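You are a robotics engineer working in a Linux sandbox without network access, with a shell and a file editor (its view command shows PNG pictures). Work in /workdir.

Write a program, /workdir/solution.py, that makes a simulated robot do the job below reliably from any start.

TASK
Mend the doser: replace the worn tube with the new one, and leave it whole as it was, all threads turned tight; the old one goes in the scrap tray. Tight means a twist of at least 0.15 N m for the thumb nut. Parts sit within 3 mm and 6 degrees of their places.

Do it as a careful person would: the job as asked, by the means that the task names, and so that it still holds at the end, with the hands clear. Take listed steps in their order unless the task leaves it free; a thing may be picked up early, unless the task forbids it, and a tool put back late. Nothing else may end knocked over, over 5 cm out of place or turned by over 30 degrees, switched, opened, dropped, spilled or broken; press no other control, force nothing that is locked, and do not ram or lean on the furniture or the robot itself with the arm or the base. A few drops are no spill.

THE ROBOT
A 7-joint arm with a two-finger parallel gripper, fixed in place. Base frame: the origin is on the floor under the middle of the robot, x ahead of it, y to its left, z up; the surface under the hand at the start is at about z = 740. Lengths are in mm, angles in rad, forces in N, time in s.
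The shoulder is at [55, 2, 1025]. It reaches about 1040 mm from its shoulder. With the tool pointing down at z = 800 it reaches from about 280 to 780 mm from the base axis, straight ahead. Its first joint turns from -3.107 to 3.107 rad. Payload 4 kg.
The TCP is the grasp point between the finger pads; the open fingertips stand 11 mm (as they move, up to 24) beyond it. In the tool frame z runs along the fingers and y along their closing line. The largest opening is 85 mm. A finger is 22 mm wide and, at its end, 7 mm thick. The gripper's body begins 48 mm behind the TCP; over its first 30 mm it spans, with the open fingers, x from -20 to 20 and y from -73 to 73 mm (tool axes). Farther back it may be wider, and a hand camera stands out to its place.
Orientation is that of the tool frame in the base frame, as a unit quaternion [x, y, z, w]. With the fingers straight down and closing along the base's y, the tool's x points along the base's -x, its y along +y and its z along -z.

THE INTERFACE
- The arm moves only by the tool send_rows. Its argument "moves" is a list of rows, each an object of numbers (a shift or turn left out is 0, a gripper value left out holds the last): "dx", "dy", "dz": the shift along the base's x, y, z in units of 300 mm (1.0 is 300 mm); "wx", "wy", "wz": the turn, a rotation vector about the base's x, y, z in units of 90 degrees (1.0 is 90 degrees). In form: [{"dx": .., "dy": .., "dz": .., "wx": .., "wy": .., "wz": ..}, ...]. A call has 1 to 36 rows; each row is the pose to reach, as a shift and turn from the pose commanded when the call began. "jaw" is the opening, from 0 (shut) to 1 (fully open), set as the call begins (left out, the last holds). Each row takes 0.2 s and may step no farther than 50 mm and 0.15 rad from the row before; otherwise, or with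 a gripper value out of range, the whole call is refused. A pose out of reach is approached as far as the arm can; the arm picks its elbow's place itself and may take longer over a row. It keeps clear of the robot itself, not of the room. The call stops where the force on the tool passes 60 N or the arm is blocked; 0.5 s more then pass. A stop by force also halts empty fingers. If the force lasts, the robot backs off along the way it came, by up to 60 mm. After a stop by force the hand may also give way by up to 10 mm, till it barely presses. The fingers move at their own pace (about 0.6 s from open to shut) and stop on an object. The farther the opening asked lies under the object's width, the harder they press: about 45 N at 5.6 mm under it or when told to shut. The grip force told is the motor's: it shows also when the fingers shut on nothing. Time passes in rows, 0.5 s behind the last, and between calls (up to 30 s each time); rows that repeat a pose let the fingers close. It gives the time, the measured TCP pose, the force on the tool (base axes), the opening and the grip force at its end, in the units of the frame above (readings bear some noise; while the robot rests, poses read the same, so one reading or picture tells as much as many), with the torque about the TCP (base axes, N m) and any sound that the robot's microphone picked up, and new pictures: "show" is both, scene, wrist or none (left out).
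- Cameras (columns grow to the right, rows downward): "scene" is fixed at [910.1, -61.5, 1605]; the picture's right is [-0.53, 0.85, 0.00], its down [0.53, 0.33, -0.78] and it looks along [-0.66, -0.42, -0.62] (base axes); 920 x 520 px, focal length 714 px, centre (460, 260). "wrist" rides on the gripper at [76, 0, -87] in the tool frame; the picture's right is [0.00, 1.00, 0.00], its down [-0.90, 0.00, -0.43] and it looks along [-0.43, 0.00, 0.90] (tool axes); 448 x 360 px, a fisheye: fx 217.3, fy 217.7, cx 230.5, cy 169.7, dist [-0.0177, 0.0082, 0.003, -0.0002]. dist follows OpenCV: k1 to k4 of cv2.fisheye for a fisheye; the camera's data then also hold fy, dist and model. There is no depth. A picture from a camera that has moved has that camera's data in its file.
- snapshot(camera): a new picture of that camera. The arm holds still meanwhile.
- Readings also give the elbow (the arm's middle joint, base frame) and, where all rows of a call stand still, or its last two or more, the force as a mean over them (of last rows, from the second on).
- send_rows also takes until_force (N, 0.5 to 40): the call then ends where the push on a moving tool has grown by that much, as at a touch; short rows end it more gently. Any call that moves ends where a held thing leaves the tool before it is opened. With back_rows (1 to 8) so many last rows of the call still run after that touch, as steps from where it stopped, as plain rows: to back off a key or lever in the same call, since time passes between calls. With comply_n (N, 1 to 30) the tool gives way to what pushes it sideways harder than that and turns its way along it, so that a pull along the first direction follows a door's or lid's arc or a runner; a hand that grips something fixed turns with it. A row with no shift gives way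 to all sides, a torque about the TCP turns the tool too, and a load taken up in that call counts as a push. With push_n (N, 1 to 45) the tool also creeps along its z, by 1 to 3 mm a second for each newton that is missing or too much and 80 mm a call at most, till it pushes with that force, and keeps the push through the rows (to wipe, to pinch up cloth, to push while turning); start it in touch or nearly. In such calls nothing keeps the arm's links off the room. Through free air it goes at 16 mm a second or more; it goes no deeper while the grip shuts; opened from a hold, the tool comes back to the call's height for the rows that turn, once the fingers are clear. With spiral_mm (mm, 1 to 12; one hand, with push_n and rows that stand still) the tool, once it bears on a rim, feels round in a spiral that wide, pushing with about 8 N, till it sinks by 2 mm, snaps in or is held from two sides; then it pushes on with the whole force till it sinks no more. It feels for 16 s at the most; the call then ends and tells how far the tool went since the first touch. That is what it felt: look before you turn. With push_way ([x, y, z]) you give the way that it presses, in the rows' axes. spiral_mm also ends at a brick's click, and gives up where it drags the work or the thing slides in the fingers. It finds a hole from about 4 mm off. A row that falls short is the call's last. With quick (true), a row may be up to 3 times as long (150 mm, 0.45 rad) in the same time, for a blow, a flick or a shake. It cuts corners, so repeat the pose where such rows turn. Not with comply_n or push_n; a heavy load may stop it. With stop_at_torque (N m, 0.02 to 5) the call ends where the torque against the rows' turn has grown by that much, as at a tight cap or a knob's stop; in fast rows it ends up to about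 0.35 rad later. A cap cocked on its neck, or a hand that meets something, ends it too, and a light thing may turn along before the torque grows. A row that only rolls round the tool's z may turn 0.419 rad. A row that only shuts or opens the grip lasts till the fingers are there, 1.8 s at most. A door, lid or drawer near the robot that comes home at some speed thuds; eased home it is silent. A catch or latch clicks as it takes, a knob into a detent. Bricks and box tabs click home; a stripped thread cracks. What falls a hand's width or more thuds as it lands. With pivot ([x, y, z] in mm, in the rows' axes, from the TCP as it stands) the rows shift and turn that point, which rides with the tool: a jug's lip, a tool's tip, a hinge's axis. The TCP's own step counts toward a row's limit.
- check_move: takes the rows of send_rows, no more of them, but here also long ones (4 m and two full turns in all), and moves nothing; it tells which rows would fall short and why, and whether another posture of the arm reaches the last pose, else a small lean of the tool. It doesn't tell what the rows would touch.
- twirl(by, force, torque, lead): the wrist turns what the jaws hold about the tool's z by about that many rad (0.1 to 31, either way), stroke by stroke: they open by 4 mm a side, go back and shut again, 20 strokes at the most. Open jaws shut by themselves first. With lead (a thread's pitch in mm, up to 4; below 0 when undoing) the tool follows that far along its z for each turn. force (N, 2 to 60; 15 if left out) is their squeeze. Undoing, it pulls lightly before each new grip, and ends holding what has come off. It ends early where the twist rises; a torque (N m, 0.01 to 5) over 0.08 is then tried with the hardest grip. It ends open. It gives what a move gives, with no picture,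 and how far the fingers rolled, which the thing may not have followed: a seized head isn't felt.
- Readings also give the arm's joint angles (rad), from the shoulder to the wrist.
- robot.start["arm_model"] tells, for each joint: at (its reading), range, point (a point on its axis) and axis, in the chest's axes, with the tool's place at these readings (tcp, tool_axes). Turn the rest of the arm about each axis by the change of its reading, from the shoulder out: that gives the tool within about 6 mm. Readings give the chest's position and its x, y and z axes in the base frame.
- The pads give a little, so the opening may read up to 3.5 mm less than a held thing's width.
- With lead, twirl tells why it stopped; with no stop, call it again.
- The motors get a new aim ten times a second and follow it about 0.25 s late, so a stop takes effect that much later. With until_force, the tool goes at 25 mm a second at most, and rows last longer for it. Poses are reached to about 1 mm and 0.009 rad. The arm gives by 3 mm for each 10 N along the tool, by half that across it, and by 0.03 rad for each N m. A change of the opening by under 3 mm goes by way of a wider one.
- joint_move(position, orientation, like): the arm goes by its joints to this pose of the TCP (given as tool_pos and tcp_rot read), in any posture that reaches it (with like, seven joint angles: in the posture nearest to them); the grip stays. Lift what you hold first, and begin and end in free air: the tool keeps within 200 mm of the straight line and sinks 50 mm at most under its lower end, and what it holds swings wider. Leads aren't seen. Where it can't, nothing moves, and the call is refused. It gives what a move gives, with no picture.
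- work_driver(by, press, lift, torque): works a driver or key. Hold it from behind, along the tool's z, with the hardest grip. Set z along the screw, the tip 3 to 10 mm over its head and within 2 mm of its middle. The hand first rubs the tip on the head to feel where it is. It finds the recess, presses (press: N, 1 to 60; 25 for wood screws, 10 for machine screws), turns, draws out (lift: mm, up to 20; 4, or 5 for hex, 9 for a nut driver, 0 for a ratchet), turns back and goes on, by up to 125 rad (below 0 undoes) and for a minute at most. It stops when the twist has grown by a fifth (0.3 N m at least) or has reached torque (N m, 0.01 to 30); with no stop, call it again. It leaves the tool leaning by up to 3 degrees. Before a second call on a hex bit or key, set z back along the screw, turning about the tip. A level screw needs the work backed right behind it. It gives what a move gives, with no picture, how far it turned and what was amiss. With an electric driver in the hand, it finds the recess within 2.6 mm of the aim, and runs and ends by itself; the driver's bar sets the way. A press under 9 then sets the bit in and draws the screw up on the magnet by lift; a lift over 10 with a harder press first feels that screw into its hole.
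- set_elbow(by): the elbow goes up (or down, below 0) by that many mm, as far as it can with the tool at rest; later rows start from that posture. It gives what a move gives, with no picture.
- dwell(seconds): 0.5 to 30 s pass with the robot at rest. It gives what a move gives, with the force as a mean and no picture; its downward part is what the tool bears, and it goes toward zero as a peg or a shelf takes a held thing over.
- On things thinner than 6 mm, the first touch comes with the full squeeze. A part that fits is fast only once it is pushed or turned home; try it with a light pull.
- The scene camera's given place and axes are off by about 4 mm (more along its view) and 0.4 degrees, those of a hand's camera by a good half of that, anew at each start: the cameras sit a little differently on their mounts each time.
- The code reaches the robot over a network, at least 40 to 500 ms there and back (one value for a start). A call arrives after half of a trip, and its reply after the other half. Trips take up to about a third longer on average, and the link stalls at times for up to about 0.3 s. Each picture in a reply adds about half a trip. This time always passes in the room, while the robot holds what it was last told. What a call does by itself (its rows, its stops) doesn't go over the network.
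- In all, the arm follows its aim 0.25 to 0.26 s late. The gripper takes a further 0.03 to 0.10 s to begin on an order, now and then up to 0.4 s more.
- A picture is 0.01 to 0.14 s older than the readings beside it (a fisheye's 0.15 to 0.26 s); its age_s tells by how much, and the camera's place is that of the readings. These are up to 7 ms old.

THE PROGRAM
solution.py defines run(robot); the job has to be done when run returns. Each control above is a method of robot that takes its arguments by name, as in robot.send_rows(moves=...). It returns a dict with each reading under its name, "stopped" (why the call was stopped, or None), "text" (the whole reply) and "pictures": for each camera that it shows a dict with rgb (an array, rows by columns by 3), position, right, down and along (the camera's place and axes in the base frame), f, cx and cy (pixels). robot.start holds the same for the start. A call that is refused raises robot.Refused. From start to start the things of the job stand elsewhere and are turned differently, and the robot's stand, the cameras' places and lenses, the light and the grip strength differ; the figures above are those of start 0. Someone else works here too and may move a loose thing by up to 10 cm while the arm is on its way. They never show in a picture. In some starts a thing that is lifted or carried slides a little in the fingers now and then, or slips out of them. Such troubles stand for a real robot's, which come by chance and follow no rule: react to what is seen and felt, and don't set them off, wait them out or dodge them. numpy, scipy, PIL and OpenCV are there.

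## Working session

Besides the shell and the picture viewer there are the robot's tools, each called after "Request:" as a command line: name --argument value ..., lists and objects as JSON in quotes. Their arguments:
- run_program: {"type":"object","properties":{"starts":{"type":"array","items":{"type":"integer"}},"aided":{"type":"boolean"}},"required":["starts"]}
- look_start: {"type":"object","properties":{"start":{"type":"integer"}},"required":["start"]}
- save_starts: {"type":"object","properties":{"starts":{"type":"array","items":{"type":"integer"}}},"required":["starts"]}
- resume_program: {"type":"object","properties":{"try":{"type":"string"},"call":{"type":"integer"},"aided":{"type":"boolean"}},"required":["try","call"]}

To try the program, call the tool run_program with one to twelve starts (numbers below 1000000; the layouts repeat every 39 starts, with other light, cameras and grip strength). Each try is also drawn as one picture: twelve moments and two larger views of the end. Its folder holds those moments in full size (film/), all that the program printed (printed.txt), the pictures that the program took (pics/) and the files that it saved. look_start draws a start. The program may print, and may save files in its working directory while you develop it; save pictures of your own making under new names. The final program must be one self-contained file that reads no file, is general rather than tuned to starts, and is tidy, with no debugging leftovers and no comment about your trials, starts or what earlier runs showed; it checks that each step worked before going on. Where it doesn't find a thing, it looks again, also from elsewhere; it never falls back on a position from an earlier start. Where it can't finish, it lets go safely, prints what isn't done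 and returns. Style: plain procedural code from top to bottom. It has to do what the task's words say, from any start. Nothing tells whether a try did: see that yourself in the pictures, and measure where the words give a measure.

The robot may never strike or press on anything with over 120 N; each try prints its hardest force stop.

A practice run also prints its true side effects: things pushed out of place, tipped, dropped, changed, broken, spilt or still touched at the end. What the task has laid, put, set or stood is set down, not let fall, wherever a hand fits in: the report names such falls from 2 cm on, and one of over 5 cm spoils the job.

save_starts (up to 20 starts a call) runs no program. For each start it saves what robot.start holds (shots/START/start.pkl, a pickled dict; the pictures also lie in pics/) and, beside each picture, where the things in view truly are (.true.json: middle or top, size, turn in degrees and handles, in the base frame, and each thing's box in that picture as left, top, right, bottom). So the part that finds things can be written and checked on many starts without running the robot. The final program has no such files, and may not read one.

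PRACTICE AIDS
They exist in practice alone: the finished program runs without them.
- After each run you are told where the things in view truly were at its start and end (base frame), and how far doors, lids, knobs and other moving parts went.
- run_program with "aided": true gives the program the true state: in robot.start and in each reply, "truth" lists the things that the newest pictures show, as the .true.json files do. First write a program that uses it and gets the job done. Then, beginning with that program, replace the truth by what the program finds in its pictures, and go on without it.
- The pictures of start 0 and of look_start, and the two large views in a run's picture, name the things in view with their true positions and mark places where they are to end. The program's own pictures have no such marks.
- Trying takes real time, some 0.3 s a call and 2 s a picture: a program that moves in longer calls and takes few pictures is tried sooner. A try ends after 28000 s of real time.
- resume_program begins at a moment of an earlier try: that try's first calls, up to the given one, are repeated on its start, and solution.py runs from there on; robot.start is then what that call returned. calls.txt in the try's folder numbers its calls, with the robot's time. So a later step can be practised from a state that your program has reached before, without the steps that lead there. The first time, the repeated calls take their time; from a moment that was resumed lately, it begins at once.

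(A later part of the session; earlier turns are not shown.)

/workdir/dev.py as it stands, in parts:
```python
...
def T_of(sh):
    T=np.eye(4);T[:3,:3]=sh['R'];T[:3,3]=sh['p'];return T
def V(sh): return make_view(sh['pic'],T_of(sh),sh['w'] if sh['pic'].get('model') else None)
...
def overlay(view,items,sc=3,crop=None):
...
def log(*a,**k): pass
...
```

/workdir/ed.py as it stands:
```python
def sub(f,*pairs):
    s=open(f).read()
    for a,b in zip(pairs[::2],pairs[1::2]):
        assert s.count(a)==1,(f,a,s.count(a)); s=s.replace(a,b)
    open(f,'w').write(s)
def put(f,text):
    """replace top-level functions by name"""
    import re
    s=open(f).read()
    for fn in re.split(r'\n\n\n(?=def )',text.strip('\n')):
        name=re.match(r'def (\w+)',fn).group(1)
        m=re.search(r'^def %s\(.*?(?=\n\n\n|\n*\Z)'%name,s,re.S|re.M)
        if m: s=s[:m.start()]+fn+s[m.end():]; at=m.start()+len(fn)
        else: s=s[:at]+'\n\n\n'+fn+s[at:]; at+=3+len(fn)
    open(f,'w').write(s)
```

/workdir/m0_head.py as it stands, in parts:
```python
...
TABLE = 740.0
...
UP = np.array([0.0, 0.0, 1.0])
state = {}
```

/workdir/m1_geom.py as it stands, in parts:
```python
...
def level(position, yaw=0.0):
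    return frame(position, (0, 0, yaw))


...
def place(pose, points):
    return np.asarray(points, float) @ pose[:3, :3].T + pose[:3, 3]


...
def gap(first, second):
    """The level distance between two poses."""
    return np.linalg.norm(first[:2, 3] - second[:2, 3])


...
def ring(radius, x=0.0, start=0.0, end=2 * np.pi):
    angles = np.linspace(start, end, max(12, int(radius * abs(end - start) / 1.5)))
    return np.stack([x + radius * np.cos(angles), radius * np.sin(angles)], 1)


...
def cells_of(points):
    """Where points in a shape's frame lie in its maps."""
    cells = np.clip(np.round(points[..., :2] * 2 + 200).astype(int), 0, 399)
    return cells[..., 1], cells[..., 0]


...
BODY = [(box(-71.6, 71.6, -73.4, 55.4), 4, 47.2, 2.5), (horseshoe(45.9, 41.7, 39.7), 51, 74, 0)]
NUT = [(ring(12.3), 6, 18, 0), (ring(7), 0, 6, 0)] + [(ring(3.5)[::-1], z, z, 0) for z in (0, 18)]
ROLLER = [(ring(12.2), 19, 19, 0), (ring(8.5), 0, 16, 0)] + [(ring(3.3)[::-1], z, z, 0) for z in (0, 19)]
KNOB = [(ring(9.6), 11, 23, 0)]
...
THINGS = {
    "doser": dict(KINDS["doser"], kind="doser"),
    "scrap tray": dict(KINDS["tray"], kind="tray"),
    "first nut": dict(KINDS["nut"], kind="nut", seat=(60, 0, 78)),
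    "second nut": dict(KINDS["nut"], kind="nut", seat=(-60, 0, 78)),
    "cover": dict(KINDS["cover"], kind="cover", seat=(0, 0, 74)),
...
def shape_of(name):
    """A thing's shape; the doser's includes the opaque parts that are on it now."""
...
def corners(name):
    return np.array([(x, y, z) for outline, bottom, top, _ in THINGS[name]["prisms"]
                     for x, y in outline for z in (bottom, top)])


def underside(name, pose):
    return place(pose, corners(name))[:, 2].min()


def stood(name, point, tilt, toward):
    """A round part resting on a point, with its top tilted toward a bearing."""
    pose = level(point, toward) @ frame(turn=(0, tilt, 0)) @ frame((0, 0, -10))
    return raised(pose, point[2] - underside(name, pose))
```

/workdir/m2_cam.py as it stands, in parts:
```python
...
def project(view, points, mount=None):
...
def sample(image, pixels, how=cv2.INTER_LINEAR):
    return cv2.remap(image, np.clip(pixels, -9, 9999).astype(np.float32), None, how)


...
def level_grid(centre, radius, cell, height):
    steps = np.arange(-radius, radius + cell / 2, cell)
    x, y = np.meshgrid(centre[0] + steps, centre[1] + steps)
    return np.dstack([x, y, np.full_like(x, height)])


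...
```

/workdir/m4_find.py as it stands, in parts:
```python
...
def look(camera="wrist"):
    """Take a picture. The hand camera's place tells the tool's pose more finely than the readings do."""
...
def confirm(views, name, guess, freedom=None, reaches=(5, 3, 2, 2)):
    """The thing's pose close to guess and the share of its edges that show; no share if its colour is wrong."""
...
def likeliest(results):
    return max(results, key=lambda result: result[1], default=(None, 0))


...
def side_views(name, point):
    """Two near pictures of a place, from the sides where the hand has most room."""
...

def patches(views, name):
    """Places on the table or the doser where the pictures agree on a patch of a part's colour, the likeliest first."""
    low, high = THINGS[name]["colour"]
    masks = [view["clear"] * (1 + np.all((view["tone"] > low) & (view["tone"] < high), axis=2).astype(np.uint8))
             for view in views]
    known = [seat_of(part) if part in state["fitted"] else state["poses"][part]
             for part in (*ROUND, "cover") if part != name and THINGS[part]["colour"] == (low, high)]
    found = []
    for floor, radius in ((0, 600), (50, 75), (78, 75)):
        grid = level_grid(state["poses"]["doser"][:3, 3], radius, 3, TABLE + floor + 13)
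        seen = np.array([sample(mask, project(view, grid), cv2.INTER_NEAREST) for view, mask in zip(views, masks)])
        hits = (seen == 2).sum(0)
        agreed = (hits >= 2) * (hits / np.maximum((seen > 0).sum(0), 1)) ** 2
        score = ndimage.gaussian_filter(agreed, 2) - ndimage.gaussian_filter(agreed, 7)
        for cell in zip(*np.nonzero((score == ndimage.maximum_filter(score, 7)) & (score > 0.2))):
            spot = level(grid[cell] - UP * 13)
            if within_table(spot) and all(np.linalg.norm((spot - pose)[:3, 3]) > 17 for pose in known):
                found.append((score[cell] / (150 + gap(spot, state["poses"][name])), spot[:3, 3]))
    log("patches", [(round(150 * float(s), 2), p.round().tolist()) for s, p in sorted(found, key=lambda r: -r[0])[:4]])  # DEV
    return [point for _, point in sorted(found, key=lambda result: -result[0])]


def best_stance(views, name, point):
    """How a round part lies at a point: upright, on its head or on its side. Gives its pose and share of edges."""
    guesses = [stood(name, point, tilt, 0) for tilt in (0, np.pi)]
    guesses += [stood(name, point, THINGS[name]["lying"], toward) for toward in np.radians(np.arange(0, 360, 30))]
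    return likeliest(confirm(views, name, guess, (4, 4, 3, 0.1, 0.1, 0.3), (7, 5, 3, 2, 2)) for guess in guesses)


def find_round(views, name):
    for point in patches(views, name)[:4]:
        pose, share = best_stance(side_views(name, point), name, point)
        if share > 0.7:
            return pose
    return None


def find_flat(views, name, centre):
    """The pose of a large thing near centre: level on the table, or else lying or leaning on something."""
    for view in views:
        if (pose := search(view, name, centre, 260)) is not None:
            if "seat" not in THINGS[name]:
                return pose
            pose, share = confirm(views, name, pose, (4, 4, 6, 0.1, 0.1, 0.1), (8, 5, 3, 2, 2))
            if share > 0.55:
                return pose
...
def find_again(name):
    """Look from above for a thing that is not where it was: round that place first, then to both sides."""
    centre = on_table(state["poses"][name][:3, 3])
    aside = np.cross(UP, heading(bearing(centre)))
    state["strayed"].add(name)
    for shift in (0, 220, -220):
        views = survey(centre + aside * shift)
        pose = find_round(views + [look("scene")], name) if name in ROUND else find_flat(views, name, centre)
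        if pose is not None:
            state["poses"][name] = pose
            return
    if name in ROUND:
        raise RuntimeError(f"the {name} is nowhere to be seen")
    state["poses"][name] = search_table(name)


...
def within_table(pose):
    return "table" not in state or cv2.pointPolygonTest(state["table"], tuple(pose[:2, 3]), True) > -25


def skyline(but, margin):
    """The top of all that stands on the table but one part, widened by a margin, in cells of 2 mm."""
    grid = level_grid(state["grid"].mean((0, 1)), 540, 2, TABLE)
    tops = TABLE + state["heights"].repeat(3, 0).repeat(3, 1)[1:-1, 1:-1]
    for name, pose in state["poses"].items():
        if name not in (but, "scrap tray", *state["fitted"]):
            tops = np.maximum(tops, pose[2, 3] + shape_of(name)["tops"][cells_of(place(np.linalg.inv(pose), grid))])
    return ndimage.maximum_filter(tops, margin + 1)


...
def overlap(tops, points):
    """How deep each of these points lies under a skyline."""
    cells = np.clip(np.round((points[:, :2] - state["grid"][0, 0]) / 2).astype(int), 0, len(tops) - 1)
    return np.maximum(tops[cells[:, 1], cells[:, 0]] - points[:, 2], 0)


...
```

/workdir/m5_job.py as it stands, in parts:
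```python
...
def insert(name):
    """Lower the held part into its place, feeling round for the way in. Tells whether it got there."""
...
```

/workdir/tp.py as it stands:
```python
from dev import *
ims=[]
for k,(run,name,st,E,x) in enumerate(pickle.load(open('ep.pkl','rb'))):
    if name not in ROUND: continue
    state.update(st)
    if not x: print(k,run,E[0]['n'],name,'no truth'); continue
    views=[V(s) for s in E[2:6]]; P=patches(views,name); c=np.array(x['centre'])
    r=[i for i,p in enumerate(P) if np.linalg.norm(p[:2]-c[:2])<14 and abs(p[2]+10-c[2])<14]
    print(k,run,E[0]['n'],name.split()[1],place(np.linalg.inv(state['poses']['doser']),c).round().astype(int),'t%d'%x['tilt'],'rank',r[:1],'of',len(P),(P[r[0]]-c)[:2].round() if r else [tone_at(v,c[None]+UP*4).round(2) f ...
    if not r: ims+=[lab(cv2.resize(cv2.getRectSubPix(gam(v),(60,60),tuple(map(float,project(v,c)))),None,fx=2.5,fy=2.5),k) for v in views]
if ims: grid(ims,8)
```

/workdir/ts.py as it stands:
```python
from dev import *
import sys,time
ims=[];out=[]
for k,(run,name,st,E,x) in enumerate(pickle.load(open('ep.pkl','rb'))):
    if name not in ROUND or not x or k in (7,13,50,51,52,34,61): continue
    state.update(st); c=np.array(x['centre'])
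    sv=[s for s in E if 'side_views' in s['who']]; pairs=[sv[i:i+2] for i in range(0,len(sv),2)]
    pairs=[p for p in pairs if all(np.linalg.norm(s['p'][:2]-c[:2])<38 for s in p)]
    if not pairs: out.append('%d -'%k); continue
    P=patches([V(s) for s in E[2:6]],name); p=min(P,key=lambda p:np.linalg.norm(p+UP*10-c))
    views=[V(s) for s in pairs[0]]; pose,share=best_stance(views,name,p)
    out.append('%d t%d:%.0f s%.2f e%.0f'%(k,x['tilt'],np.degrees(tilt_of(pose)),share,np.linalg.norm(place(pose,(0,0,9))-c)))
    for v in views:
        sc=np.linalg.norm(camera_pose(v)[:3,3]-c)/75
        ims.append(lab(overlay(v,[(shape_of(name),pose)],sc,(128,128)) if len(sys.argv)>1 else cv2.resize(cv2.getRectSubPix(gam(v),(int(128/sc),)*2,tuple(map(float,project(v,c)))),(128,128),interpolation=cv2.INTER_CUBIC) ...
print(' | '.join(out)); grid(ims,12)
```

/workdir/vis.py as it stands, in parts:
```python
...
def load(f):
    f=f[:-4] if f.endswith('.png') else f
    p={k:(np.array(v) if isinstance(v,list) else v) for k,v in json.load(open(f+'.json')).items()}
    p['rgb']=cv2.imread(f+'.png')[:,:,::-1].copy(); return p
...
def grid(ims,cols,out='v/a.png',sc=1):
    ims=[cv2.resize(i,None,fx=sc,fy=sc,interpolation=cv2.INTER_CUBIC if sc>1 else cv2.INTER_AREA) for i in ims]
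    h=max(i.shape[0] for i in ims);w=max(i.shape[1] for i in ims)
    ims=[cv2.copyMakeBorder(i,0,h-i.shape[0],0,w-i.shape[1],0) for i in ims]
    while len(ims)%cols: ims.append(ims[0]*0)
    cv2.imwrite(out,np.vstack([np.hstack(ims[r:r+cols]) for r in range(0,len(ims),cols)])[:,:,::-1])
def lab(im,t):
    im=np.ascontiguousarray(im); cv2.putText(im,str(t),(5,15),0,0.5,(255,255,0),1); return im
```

View /workdir/v/a.png

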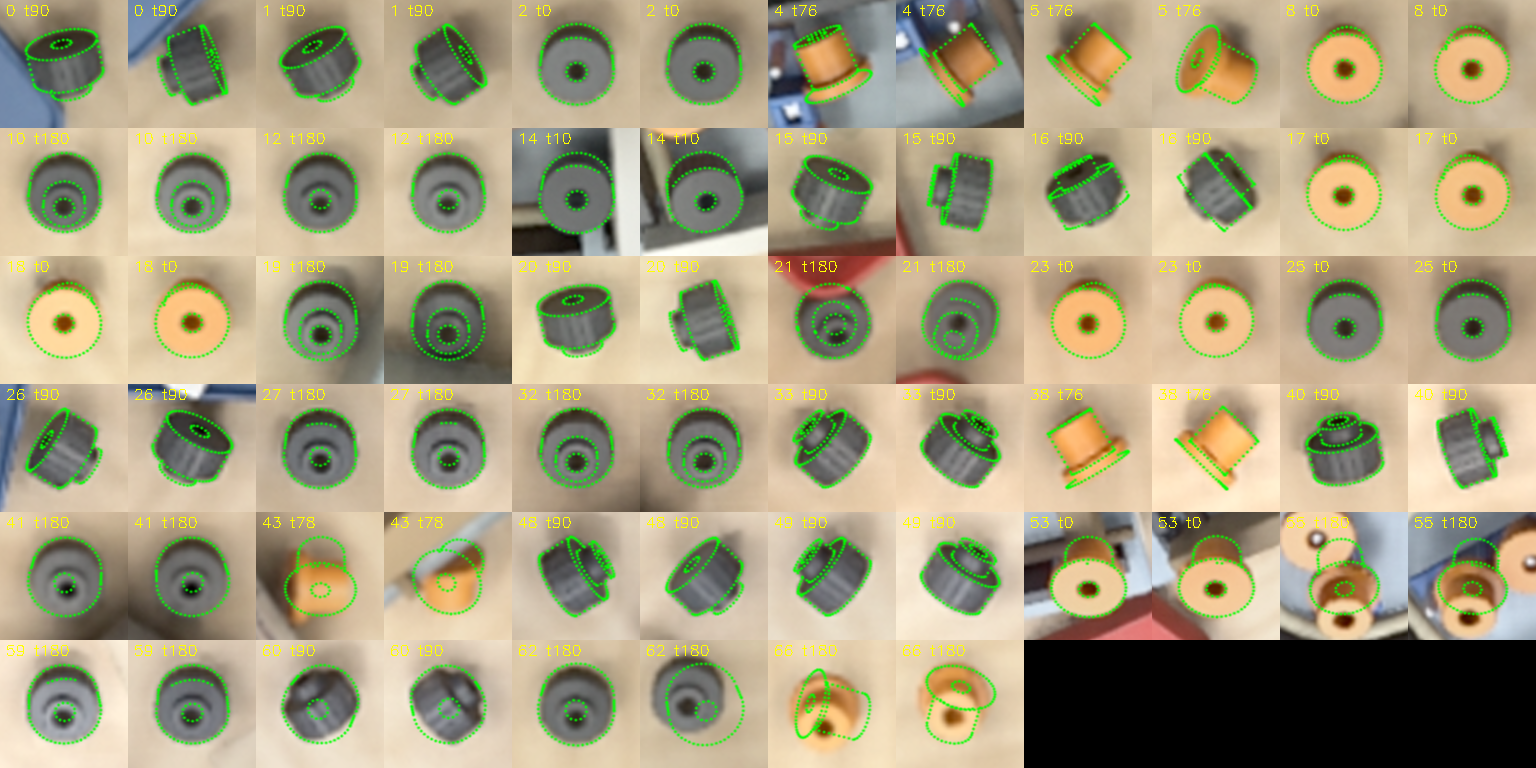

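```bash
cd /workdir && cat > /tmp/e.py <<'EOF'
import sys; sys.path.insert(0,'/workdir')
from ed import *
sub('m1_geom.py','''NUT = [(ring(12.3), 6, 18, 0), (ring(7), 0, 6, 0)] + [(ring(3.5)[::-1]''','''NUT = [(ring(12.3), 5.6, 18, 0), (ring(6.4), 0, 5.6, 0)] + [(ring(3.8)[::-1]''',
'''ROLLER = [(ring(12.2), 19, 19, 0), (ring(8.5), 0, 16, 0)] + [(ring(3.3)[::-1]''','''ROLLER = [(ring(12.2), 15.8, 19, 0), (ring(8.5), 0, 15.8, 0)] + [(ring(3.5)[::-1]''')
put('m4_find.py','''
def best_stance(views, name, point):
    """How a round part lies near a point: upright, on its head or on its side. Gives its pose and a score."""
    stances = [(0, 0), (np.pi, 0)] + [(THINGS[name]["lying"], way) for way in np.radians(np.arange(0, 360, 30))]
    points = [near for near in patches(views, name) if np.linalg.norm(near[:2] - point[:2]) < 25]
    results = []
    for start, (tilt, way) in itertools.product(points[:2] + [point], stances):
        freedom = (4, 4, 1, 0.02, 0.02, 0.3) if start[2] < TABLE + 1 else (4, 4, 6, 0.1, 0.1, 0.3)
        pose, share = confirm(views, name, stood(name, start, tilt, way), freedom, (7, 5, 3, 2, 2))
        # Seen from above, an upright part has the fewest edges, so its share comes cheapest.
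        results.append((pose, share - 0.06 * (tilt == 0) - 0.05 * max(TABLE - 1 - underside(name, pose), 0)))
    return likeliest(results)


def find_round(views, name, visited):
    points = [point for point in patches(views, name) if all(np.linalg.norm(point - old) > 12 for old in visited)]
    for point in points[:5]:
        visited.append(point)
        pose, score = best_stance(side_views(name, point), name, point)
        if score > 0.58:
            return pose
    return None
''')
sub('m4_find.py','''    state["strayed"].add(name)
    for shift in''','''    state["strayed"].add(name)
    visited = []
    for shift in''','''find_round(views + [look("scene")], name) if''','''find_round(views + [look("scene")], name, visited) if''',
'''        score = ndimage.gaussian_filter(agreed, 2) - ndimage.gaussian_filter(agreed, 7)
''','''        score = ndimage.gaussian_filter(agreed, 2) - ndimage.gaussian_filter(agreed, 7)
        clutter = sample(state["heights"], (grid[..., :2] - state["grid"][0, 0]) / 6, cv2.INTER_NEAREST)
''','''                found.append((score[cell] / (150 + gap(spot, state["poses"][name])), spot[:3, 3]))''',
'''                doubt = (150 + gap(spot, state["poses"][name])) * (1 + 0.3 * (clutter[cell] > 0) + (clutter[cell] > 30))
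                found.append((score[cell] / doubt, spot[:3, 3]))''')
EOF
python3 /tmp/e.py; python3 tp.py | grep -v 'rank \[0\]\|no truth' | cut -c1-60; cat >> ts.py <<'EOF'
if len(sys.argv)>2:
  out=[]
  for k,(run,name,st,E,x) in enumerate(pickle.load(open('ep.pkl','rb'))):
    if k not in (14,15,21,28,31,43,55,66,30): continue
    state.update(st); sv=[s for s in E if 'side_views' in s['who']]; P=patches([V(s) for s in E[2:6]],name)
    for i in range(0,min(8,len(sv)),2):
        at=place(T_of(sv[i]),(-20,0,0)); p=min(P,key=lambda p:np.linalg.norm(p[:2]-at[:2]))
        if x and np.linalg.norm(p[:2]-x['centre'][:2])<30: continue
        pose,s=best_stance([V(s) for s in sv[i:i+2]],name,p); out.append('%d:%.2f'%(k,s)+(str(place(np.linalg.inv(state['poses']['doser']),pose[:3,3]).round()) if s>0.45 else ''))
  print('false:',*out)
EOF
time python3 ts.py o f
```

```text
15 236 62 nut [-97  80  13] t90 rank [4] of 58 [3. 2.]
21 237 36 nut [ 53 299   9] t180 rank [3] of 58 [3. 9.]
31 240 899 nut [-26 236   9] t180 rank [7] of 67 [3. 1.]
53 244 355 roller [-31 -58  81] t0 rank [1] of 2 [-1.  1.]
55 244 472 roller [-3  0 75] t180 rank [] of 3 [array([ 0.27
59 244 1282 nut [147 -46   9] t180 rank [3] of 43 [2. 5.]
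0 t90:90 s0.77 e0 | 1 t90:90 s0.84 e1 | 2 t0:0 s0.91 e1 | 4 t76:65 s0.65 e1 | 5 t76:77 s0.77 e2 | 8 t0:0 s0.89 e2 | 10 t180:180 s0.91 e1 | 12 t180:179 s0.93 e1 | 14 t10:8 s0.84 e1 | 15 t90:90 s0.82 e1 | 16 t90:89 s0.54 e2 | 17 t0:1 s0.83 e1 | 18 t0:1 s0.84 e1 | 19 t180:180 s0.89 e1 | 20 t90:90 s0.80 e1 | 21 t180:180 s0.83 e1 | 23 t0:1 s0.87 e1 | 25 t0:0 s0.90 e1 | 26 t90:89 s0.83 e1 | 27 t180:180 s0.88 e1 | 31 - | 32 t180:179 s0.90 e0 | 33 t90:89 s0.84 e1 | 38 t76:76 s0.75 e1 | 40 t90:90 s0.85 e1 | 41 t180:179 s0.78 e1 | 43 t78:77 s0.54 e3 | 48 t90:90 s0.79 e0 | 49 t90:89 s0.83 e1 | 53 t0:1 s0.69 e1 | 55 t180:174 s0.58 e8 | 59 t180:180 s0.92 e1 | 60 t90:89 s0.76 e1 | 62 t180:180 s0.90 e1 | 66 t180:179 s0.87 e1
false: 14:0.56[35.  7. 59.] 14:0.61[ 38. -27.  65.] 14:0.50[-5. 30. 12.] 15:0.51[-58. -15.  64.] 15:0.44 15:0.48[-19. -23.  64.] 15:0.38 21:0.43 21:0.41 21:0.46[48. 22. 12.] 21:0.00 28:0.54[-26.  27.  65.] 28:0.41 28:0.51[-22.  17.  62.] 28:0.47[-49. -47.  13.] 30:0.49[19.  4. 84.] 30:0.47[ -7. -10.  86.] 30:0.57[12.  1. 53.] 30:0.60[16.  1. 56.] 31:0.45[42. 15. 87.] 31:0.49[30. -5. 13.] 31:0.50[60. -3. 13.] 31:0.47[ 5. 30. 90.] 43:0.36 43:0.51[116. 348.  -0.] 43:0.40 66:0.00 66:0.00 66:0.33
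real	2m1.232s
user	1m52.378s
sys	0m2.248s
```

```bash
cd /workdir && cat > /tmp/e.py <<'EOF'
import sys; sys.path.insert(0,'/workdir')
from ed import *
put('m4_find.py','''
def patches(views, name):
    """Places on the table or the doser where the pictures agree on a patch of a part's colour, the likeliest first."""
    low, high = THINGS[name]["colour"]
    masks = [view["clear"] * (1 + np.all((view["tone"] > low) & (view["tone"] < high), axis=2).astype(np.uint8))
             for view in views]
    known, found = skyline(name, 10, clutter=False), []
    for floor, radius in ((0, 540), (50, 75), (70, 75), (78, 75)):
        grid = level_grid(state["poses"]["doser"][:3, 3], radius, 3, TABLE + floor + 12)
        seen = np.array([sample(mask, project(view, grid), cv2.INTER_NEAREST) for view, mask in zip(views, masks)])
        hits = (seen == 2).sum(0)
        agreed = (hits >= 2) * (hits / np.maximum((seen > 0).sum(0), 1)) ** 2
        score = ndimage.gaussian_filter(agreed, 2) - ndimage.gaussian_filter(agreed, 7)
        clutter = sample(state["heights"], (grid[..., :2] - state["grid"][0, 0]) / 6, cv2.INTER_NEAREST)
        for cell in zip(*np.nonzero((score == ndimage.maximum_filter(score, 7)) & (score > 0.2))):
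            spot = level(grid[cell] - UP * 12)
            if within_table(spot) and not overlap(known, grid[cell][None]).any():
                doubt = (150 + gap(spot, state["poses"][name])) * (1 + 0.3 * (clutter[cell] > 0) + (clutter[cell] > 30))
                found.append((score[cell] / doubt, spot[:3, 3]))
    log("patches", [(round(150 * float(s), 2), p.round().tolist()) for s, p in sorted(found, key=lambda r: -r[0])[:3]])  # DEV
    return [point for _, point in sorted(found, key=lambda result: -result[0])]


def best_stance(views, name, point):
    """How a round part lies near a point: upright, on its head or on its side. Gives its pose and a score."""
    stances = [(0, 0), (np.pi, 0)] + [(THINGS[name]["lying"], way) for way in np.radians(np.arange(0, 360, 30))]
    points = [near for near in patches(views, name) if np.linalg.norm(near[:2] - point[:2]) < 25]
    known, core = skyline(name, 0, clutter=False), corners(name) * 0.6 + UP * 5
    results = []
    for start, (tilt, way) in itertools.product(points[:3] + [point], stances):
        freedom = (4, 4, 1, 0.02, 0.02, 0.3) if start[2] < TABLE + 1 else (4, 4, 6, 0.1, 0.1, 0.3)
        pose, share = confirm(views, name, stood(name, start, tilt, way), freedom, (7, 5, 3, 2, 2))
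        sunk = np.mean(overlap(known, place(pose, core)) > 0) + 0.1 * max(TABLE - 1 - underside(name, pose), 0)
        # Seen from above, an upright part has the fewest edges, so its share comes cheapest.
        results.append((pose, share - 0.5 * sunk - 0.06 * (tilt == 0)))
    return likeliest(results)


def skyline(but, margin, clutter=True):
    """The top of all that stands on the table but one part, widened by a margin, in cells of 2 mm."""
    grid = level_grid(state["grid"].mean((0, 1)), 540, 2, TABLE)
    tops = TABLE + clutter * state["heights"].repeat(3, 0).repeat(3, 1)[1:-1, 1:-1]
    for name, pose in state["poses"].items():
        if name not in (but, "scrap tray", *state["fitted"]):
            tops = np.maximum(tops, pose[2, 3] + shape_of(name)["tops"][cells_of(place(np.linalg.inv(pose), grid))])
    return ndimage.maximum_filter(tops, margin // 2 * 2 + 1 if clutter else margin // 2 + 1)
''')
sub('m4_find.py','margin // 2 * 2 + 1 if clutter else margin // 2 + 1','margin + 1','skyline(name, 10, clutter=False)','skyline(name, 4, clutter=False)')
EOF
python3 /tmp/e.py; python3 tp.py | grep -v 'rank \[0\]\|no truth' | cut -c1-60; python3 ts.py o f | tr '|' '\n' | grep -v 's0.[789]'; cat > t.py <<'EOF'
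from dev import *
ims=[]
for k,(run,name,st,E,x) in enumerate(pickle.load(open('ep.pkl','rb'))):
    if k not in (16,30,43,55,14,4): continue
    state.update(st); P=patches([V(s) for s in E[2:6]],name); c=np.array(x['centre']) if x else P[0]; p=min(P,key=lambda p:np.linalg.norm(p+UP*10-c))
    views=[V(s) for s in E if 'side_views' in s['who'] and np.linalg.norm(s['p'][:2]-c[:2])<38][:2]
    pose,s=best_stance(views,name,p)
    ims+=[lab(overlay(v,[(shape_of(name),pose)],3,(230,230)),'%d %.2f'%(k,s)) for v in views]
grid(ims,6)
EOF
python3 t.py
```

```text
15 236 62 nut [-97  80  13] t90 rank [3] of 49 [3. 2.]
31 240 899 nut [-26 236   9] t180 rank [5] of 64 [3. 1.]
59 244 1282 nut [147 -46   9] t180 rank [1] of 33 [2. 5.]
 4 t76:65 s0.65 e1 
 16 t90:89 s0.57 e2 
 31 - 
 43 t78:78 s0.52 e3 
 53 t0:2 s0.69 e1 
false: 14:0.47[ 43. -18.  90.] 14:0.41 14:0.46[-23.  14.  61.] 15:0.36 15:0.44 15:0.57[-43. -37.  81.] 15:0.38 21:0.39 21:0.37 21:0.33 21:0.00 28:0.47[-18.  17.  84.] 28:0.41 28:0.38 28:0.40 30:0.57[21. -2. 71.] 30:0.47[ -7. -10.  86.] 30:0.60[18.  3. 78.] 30:0.73[19.  2. 74.] 31:0.50[32. 26. 85.] 31:0.50[42. -3. 79.] 31:0.44 31:0.32 43:0.42 43:0.51[116. 348.  -0.] 43:0.40 66:0.38 66:0.28 66:0.33
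```

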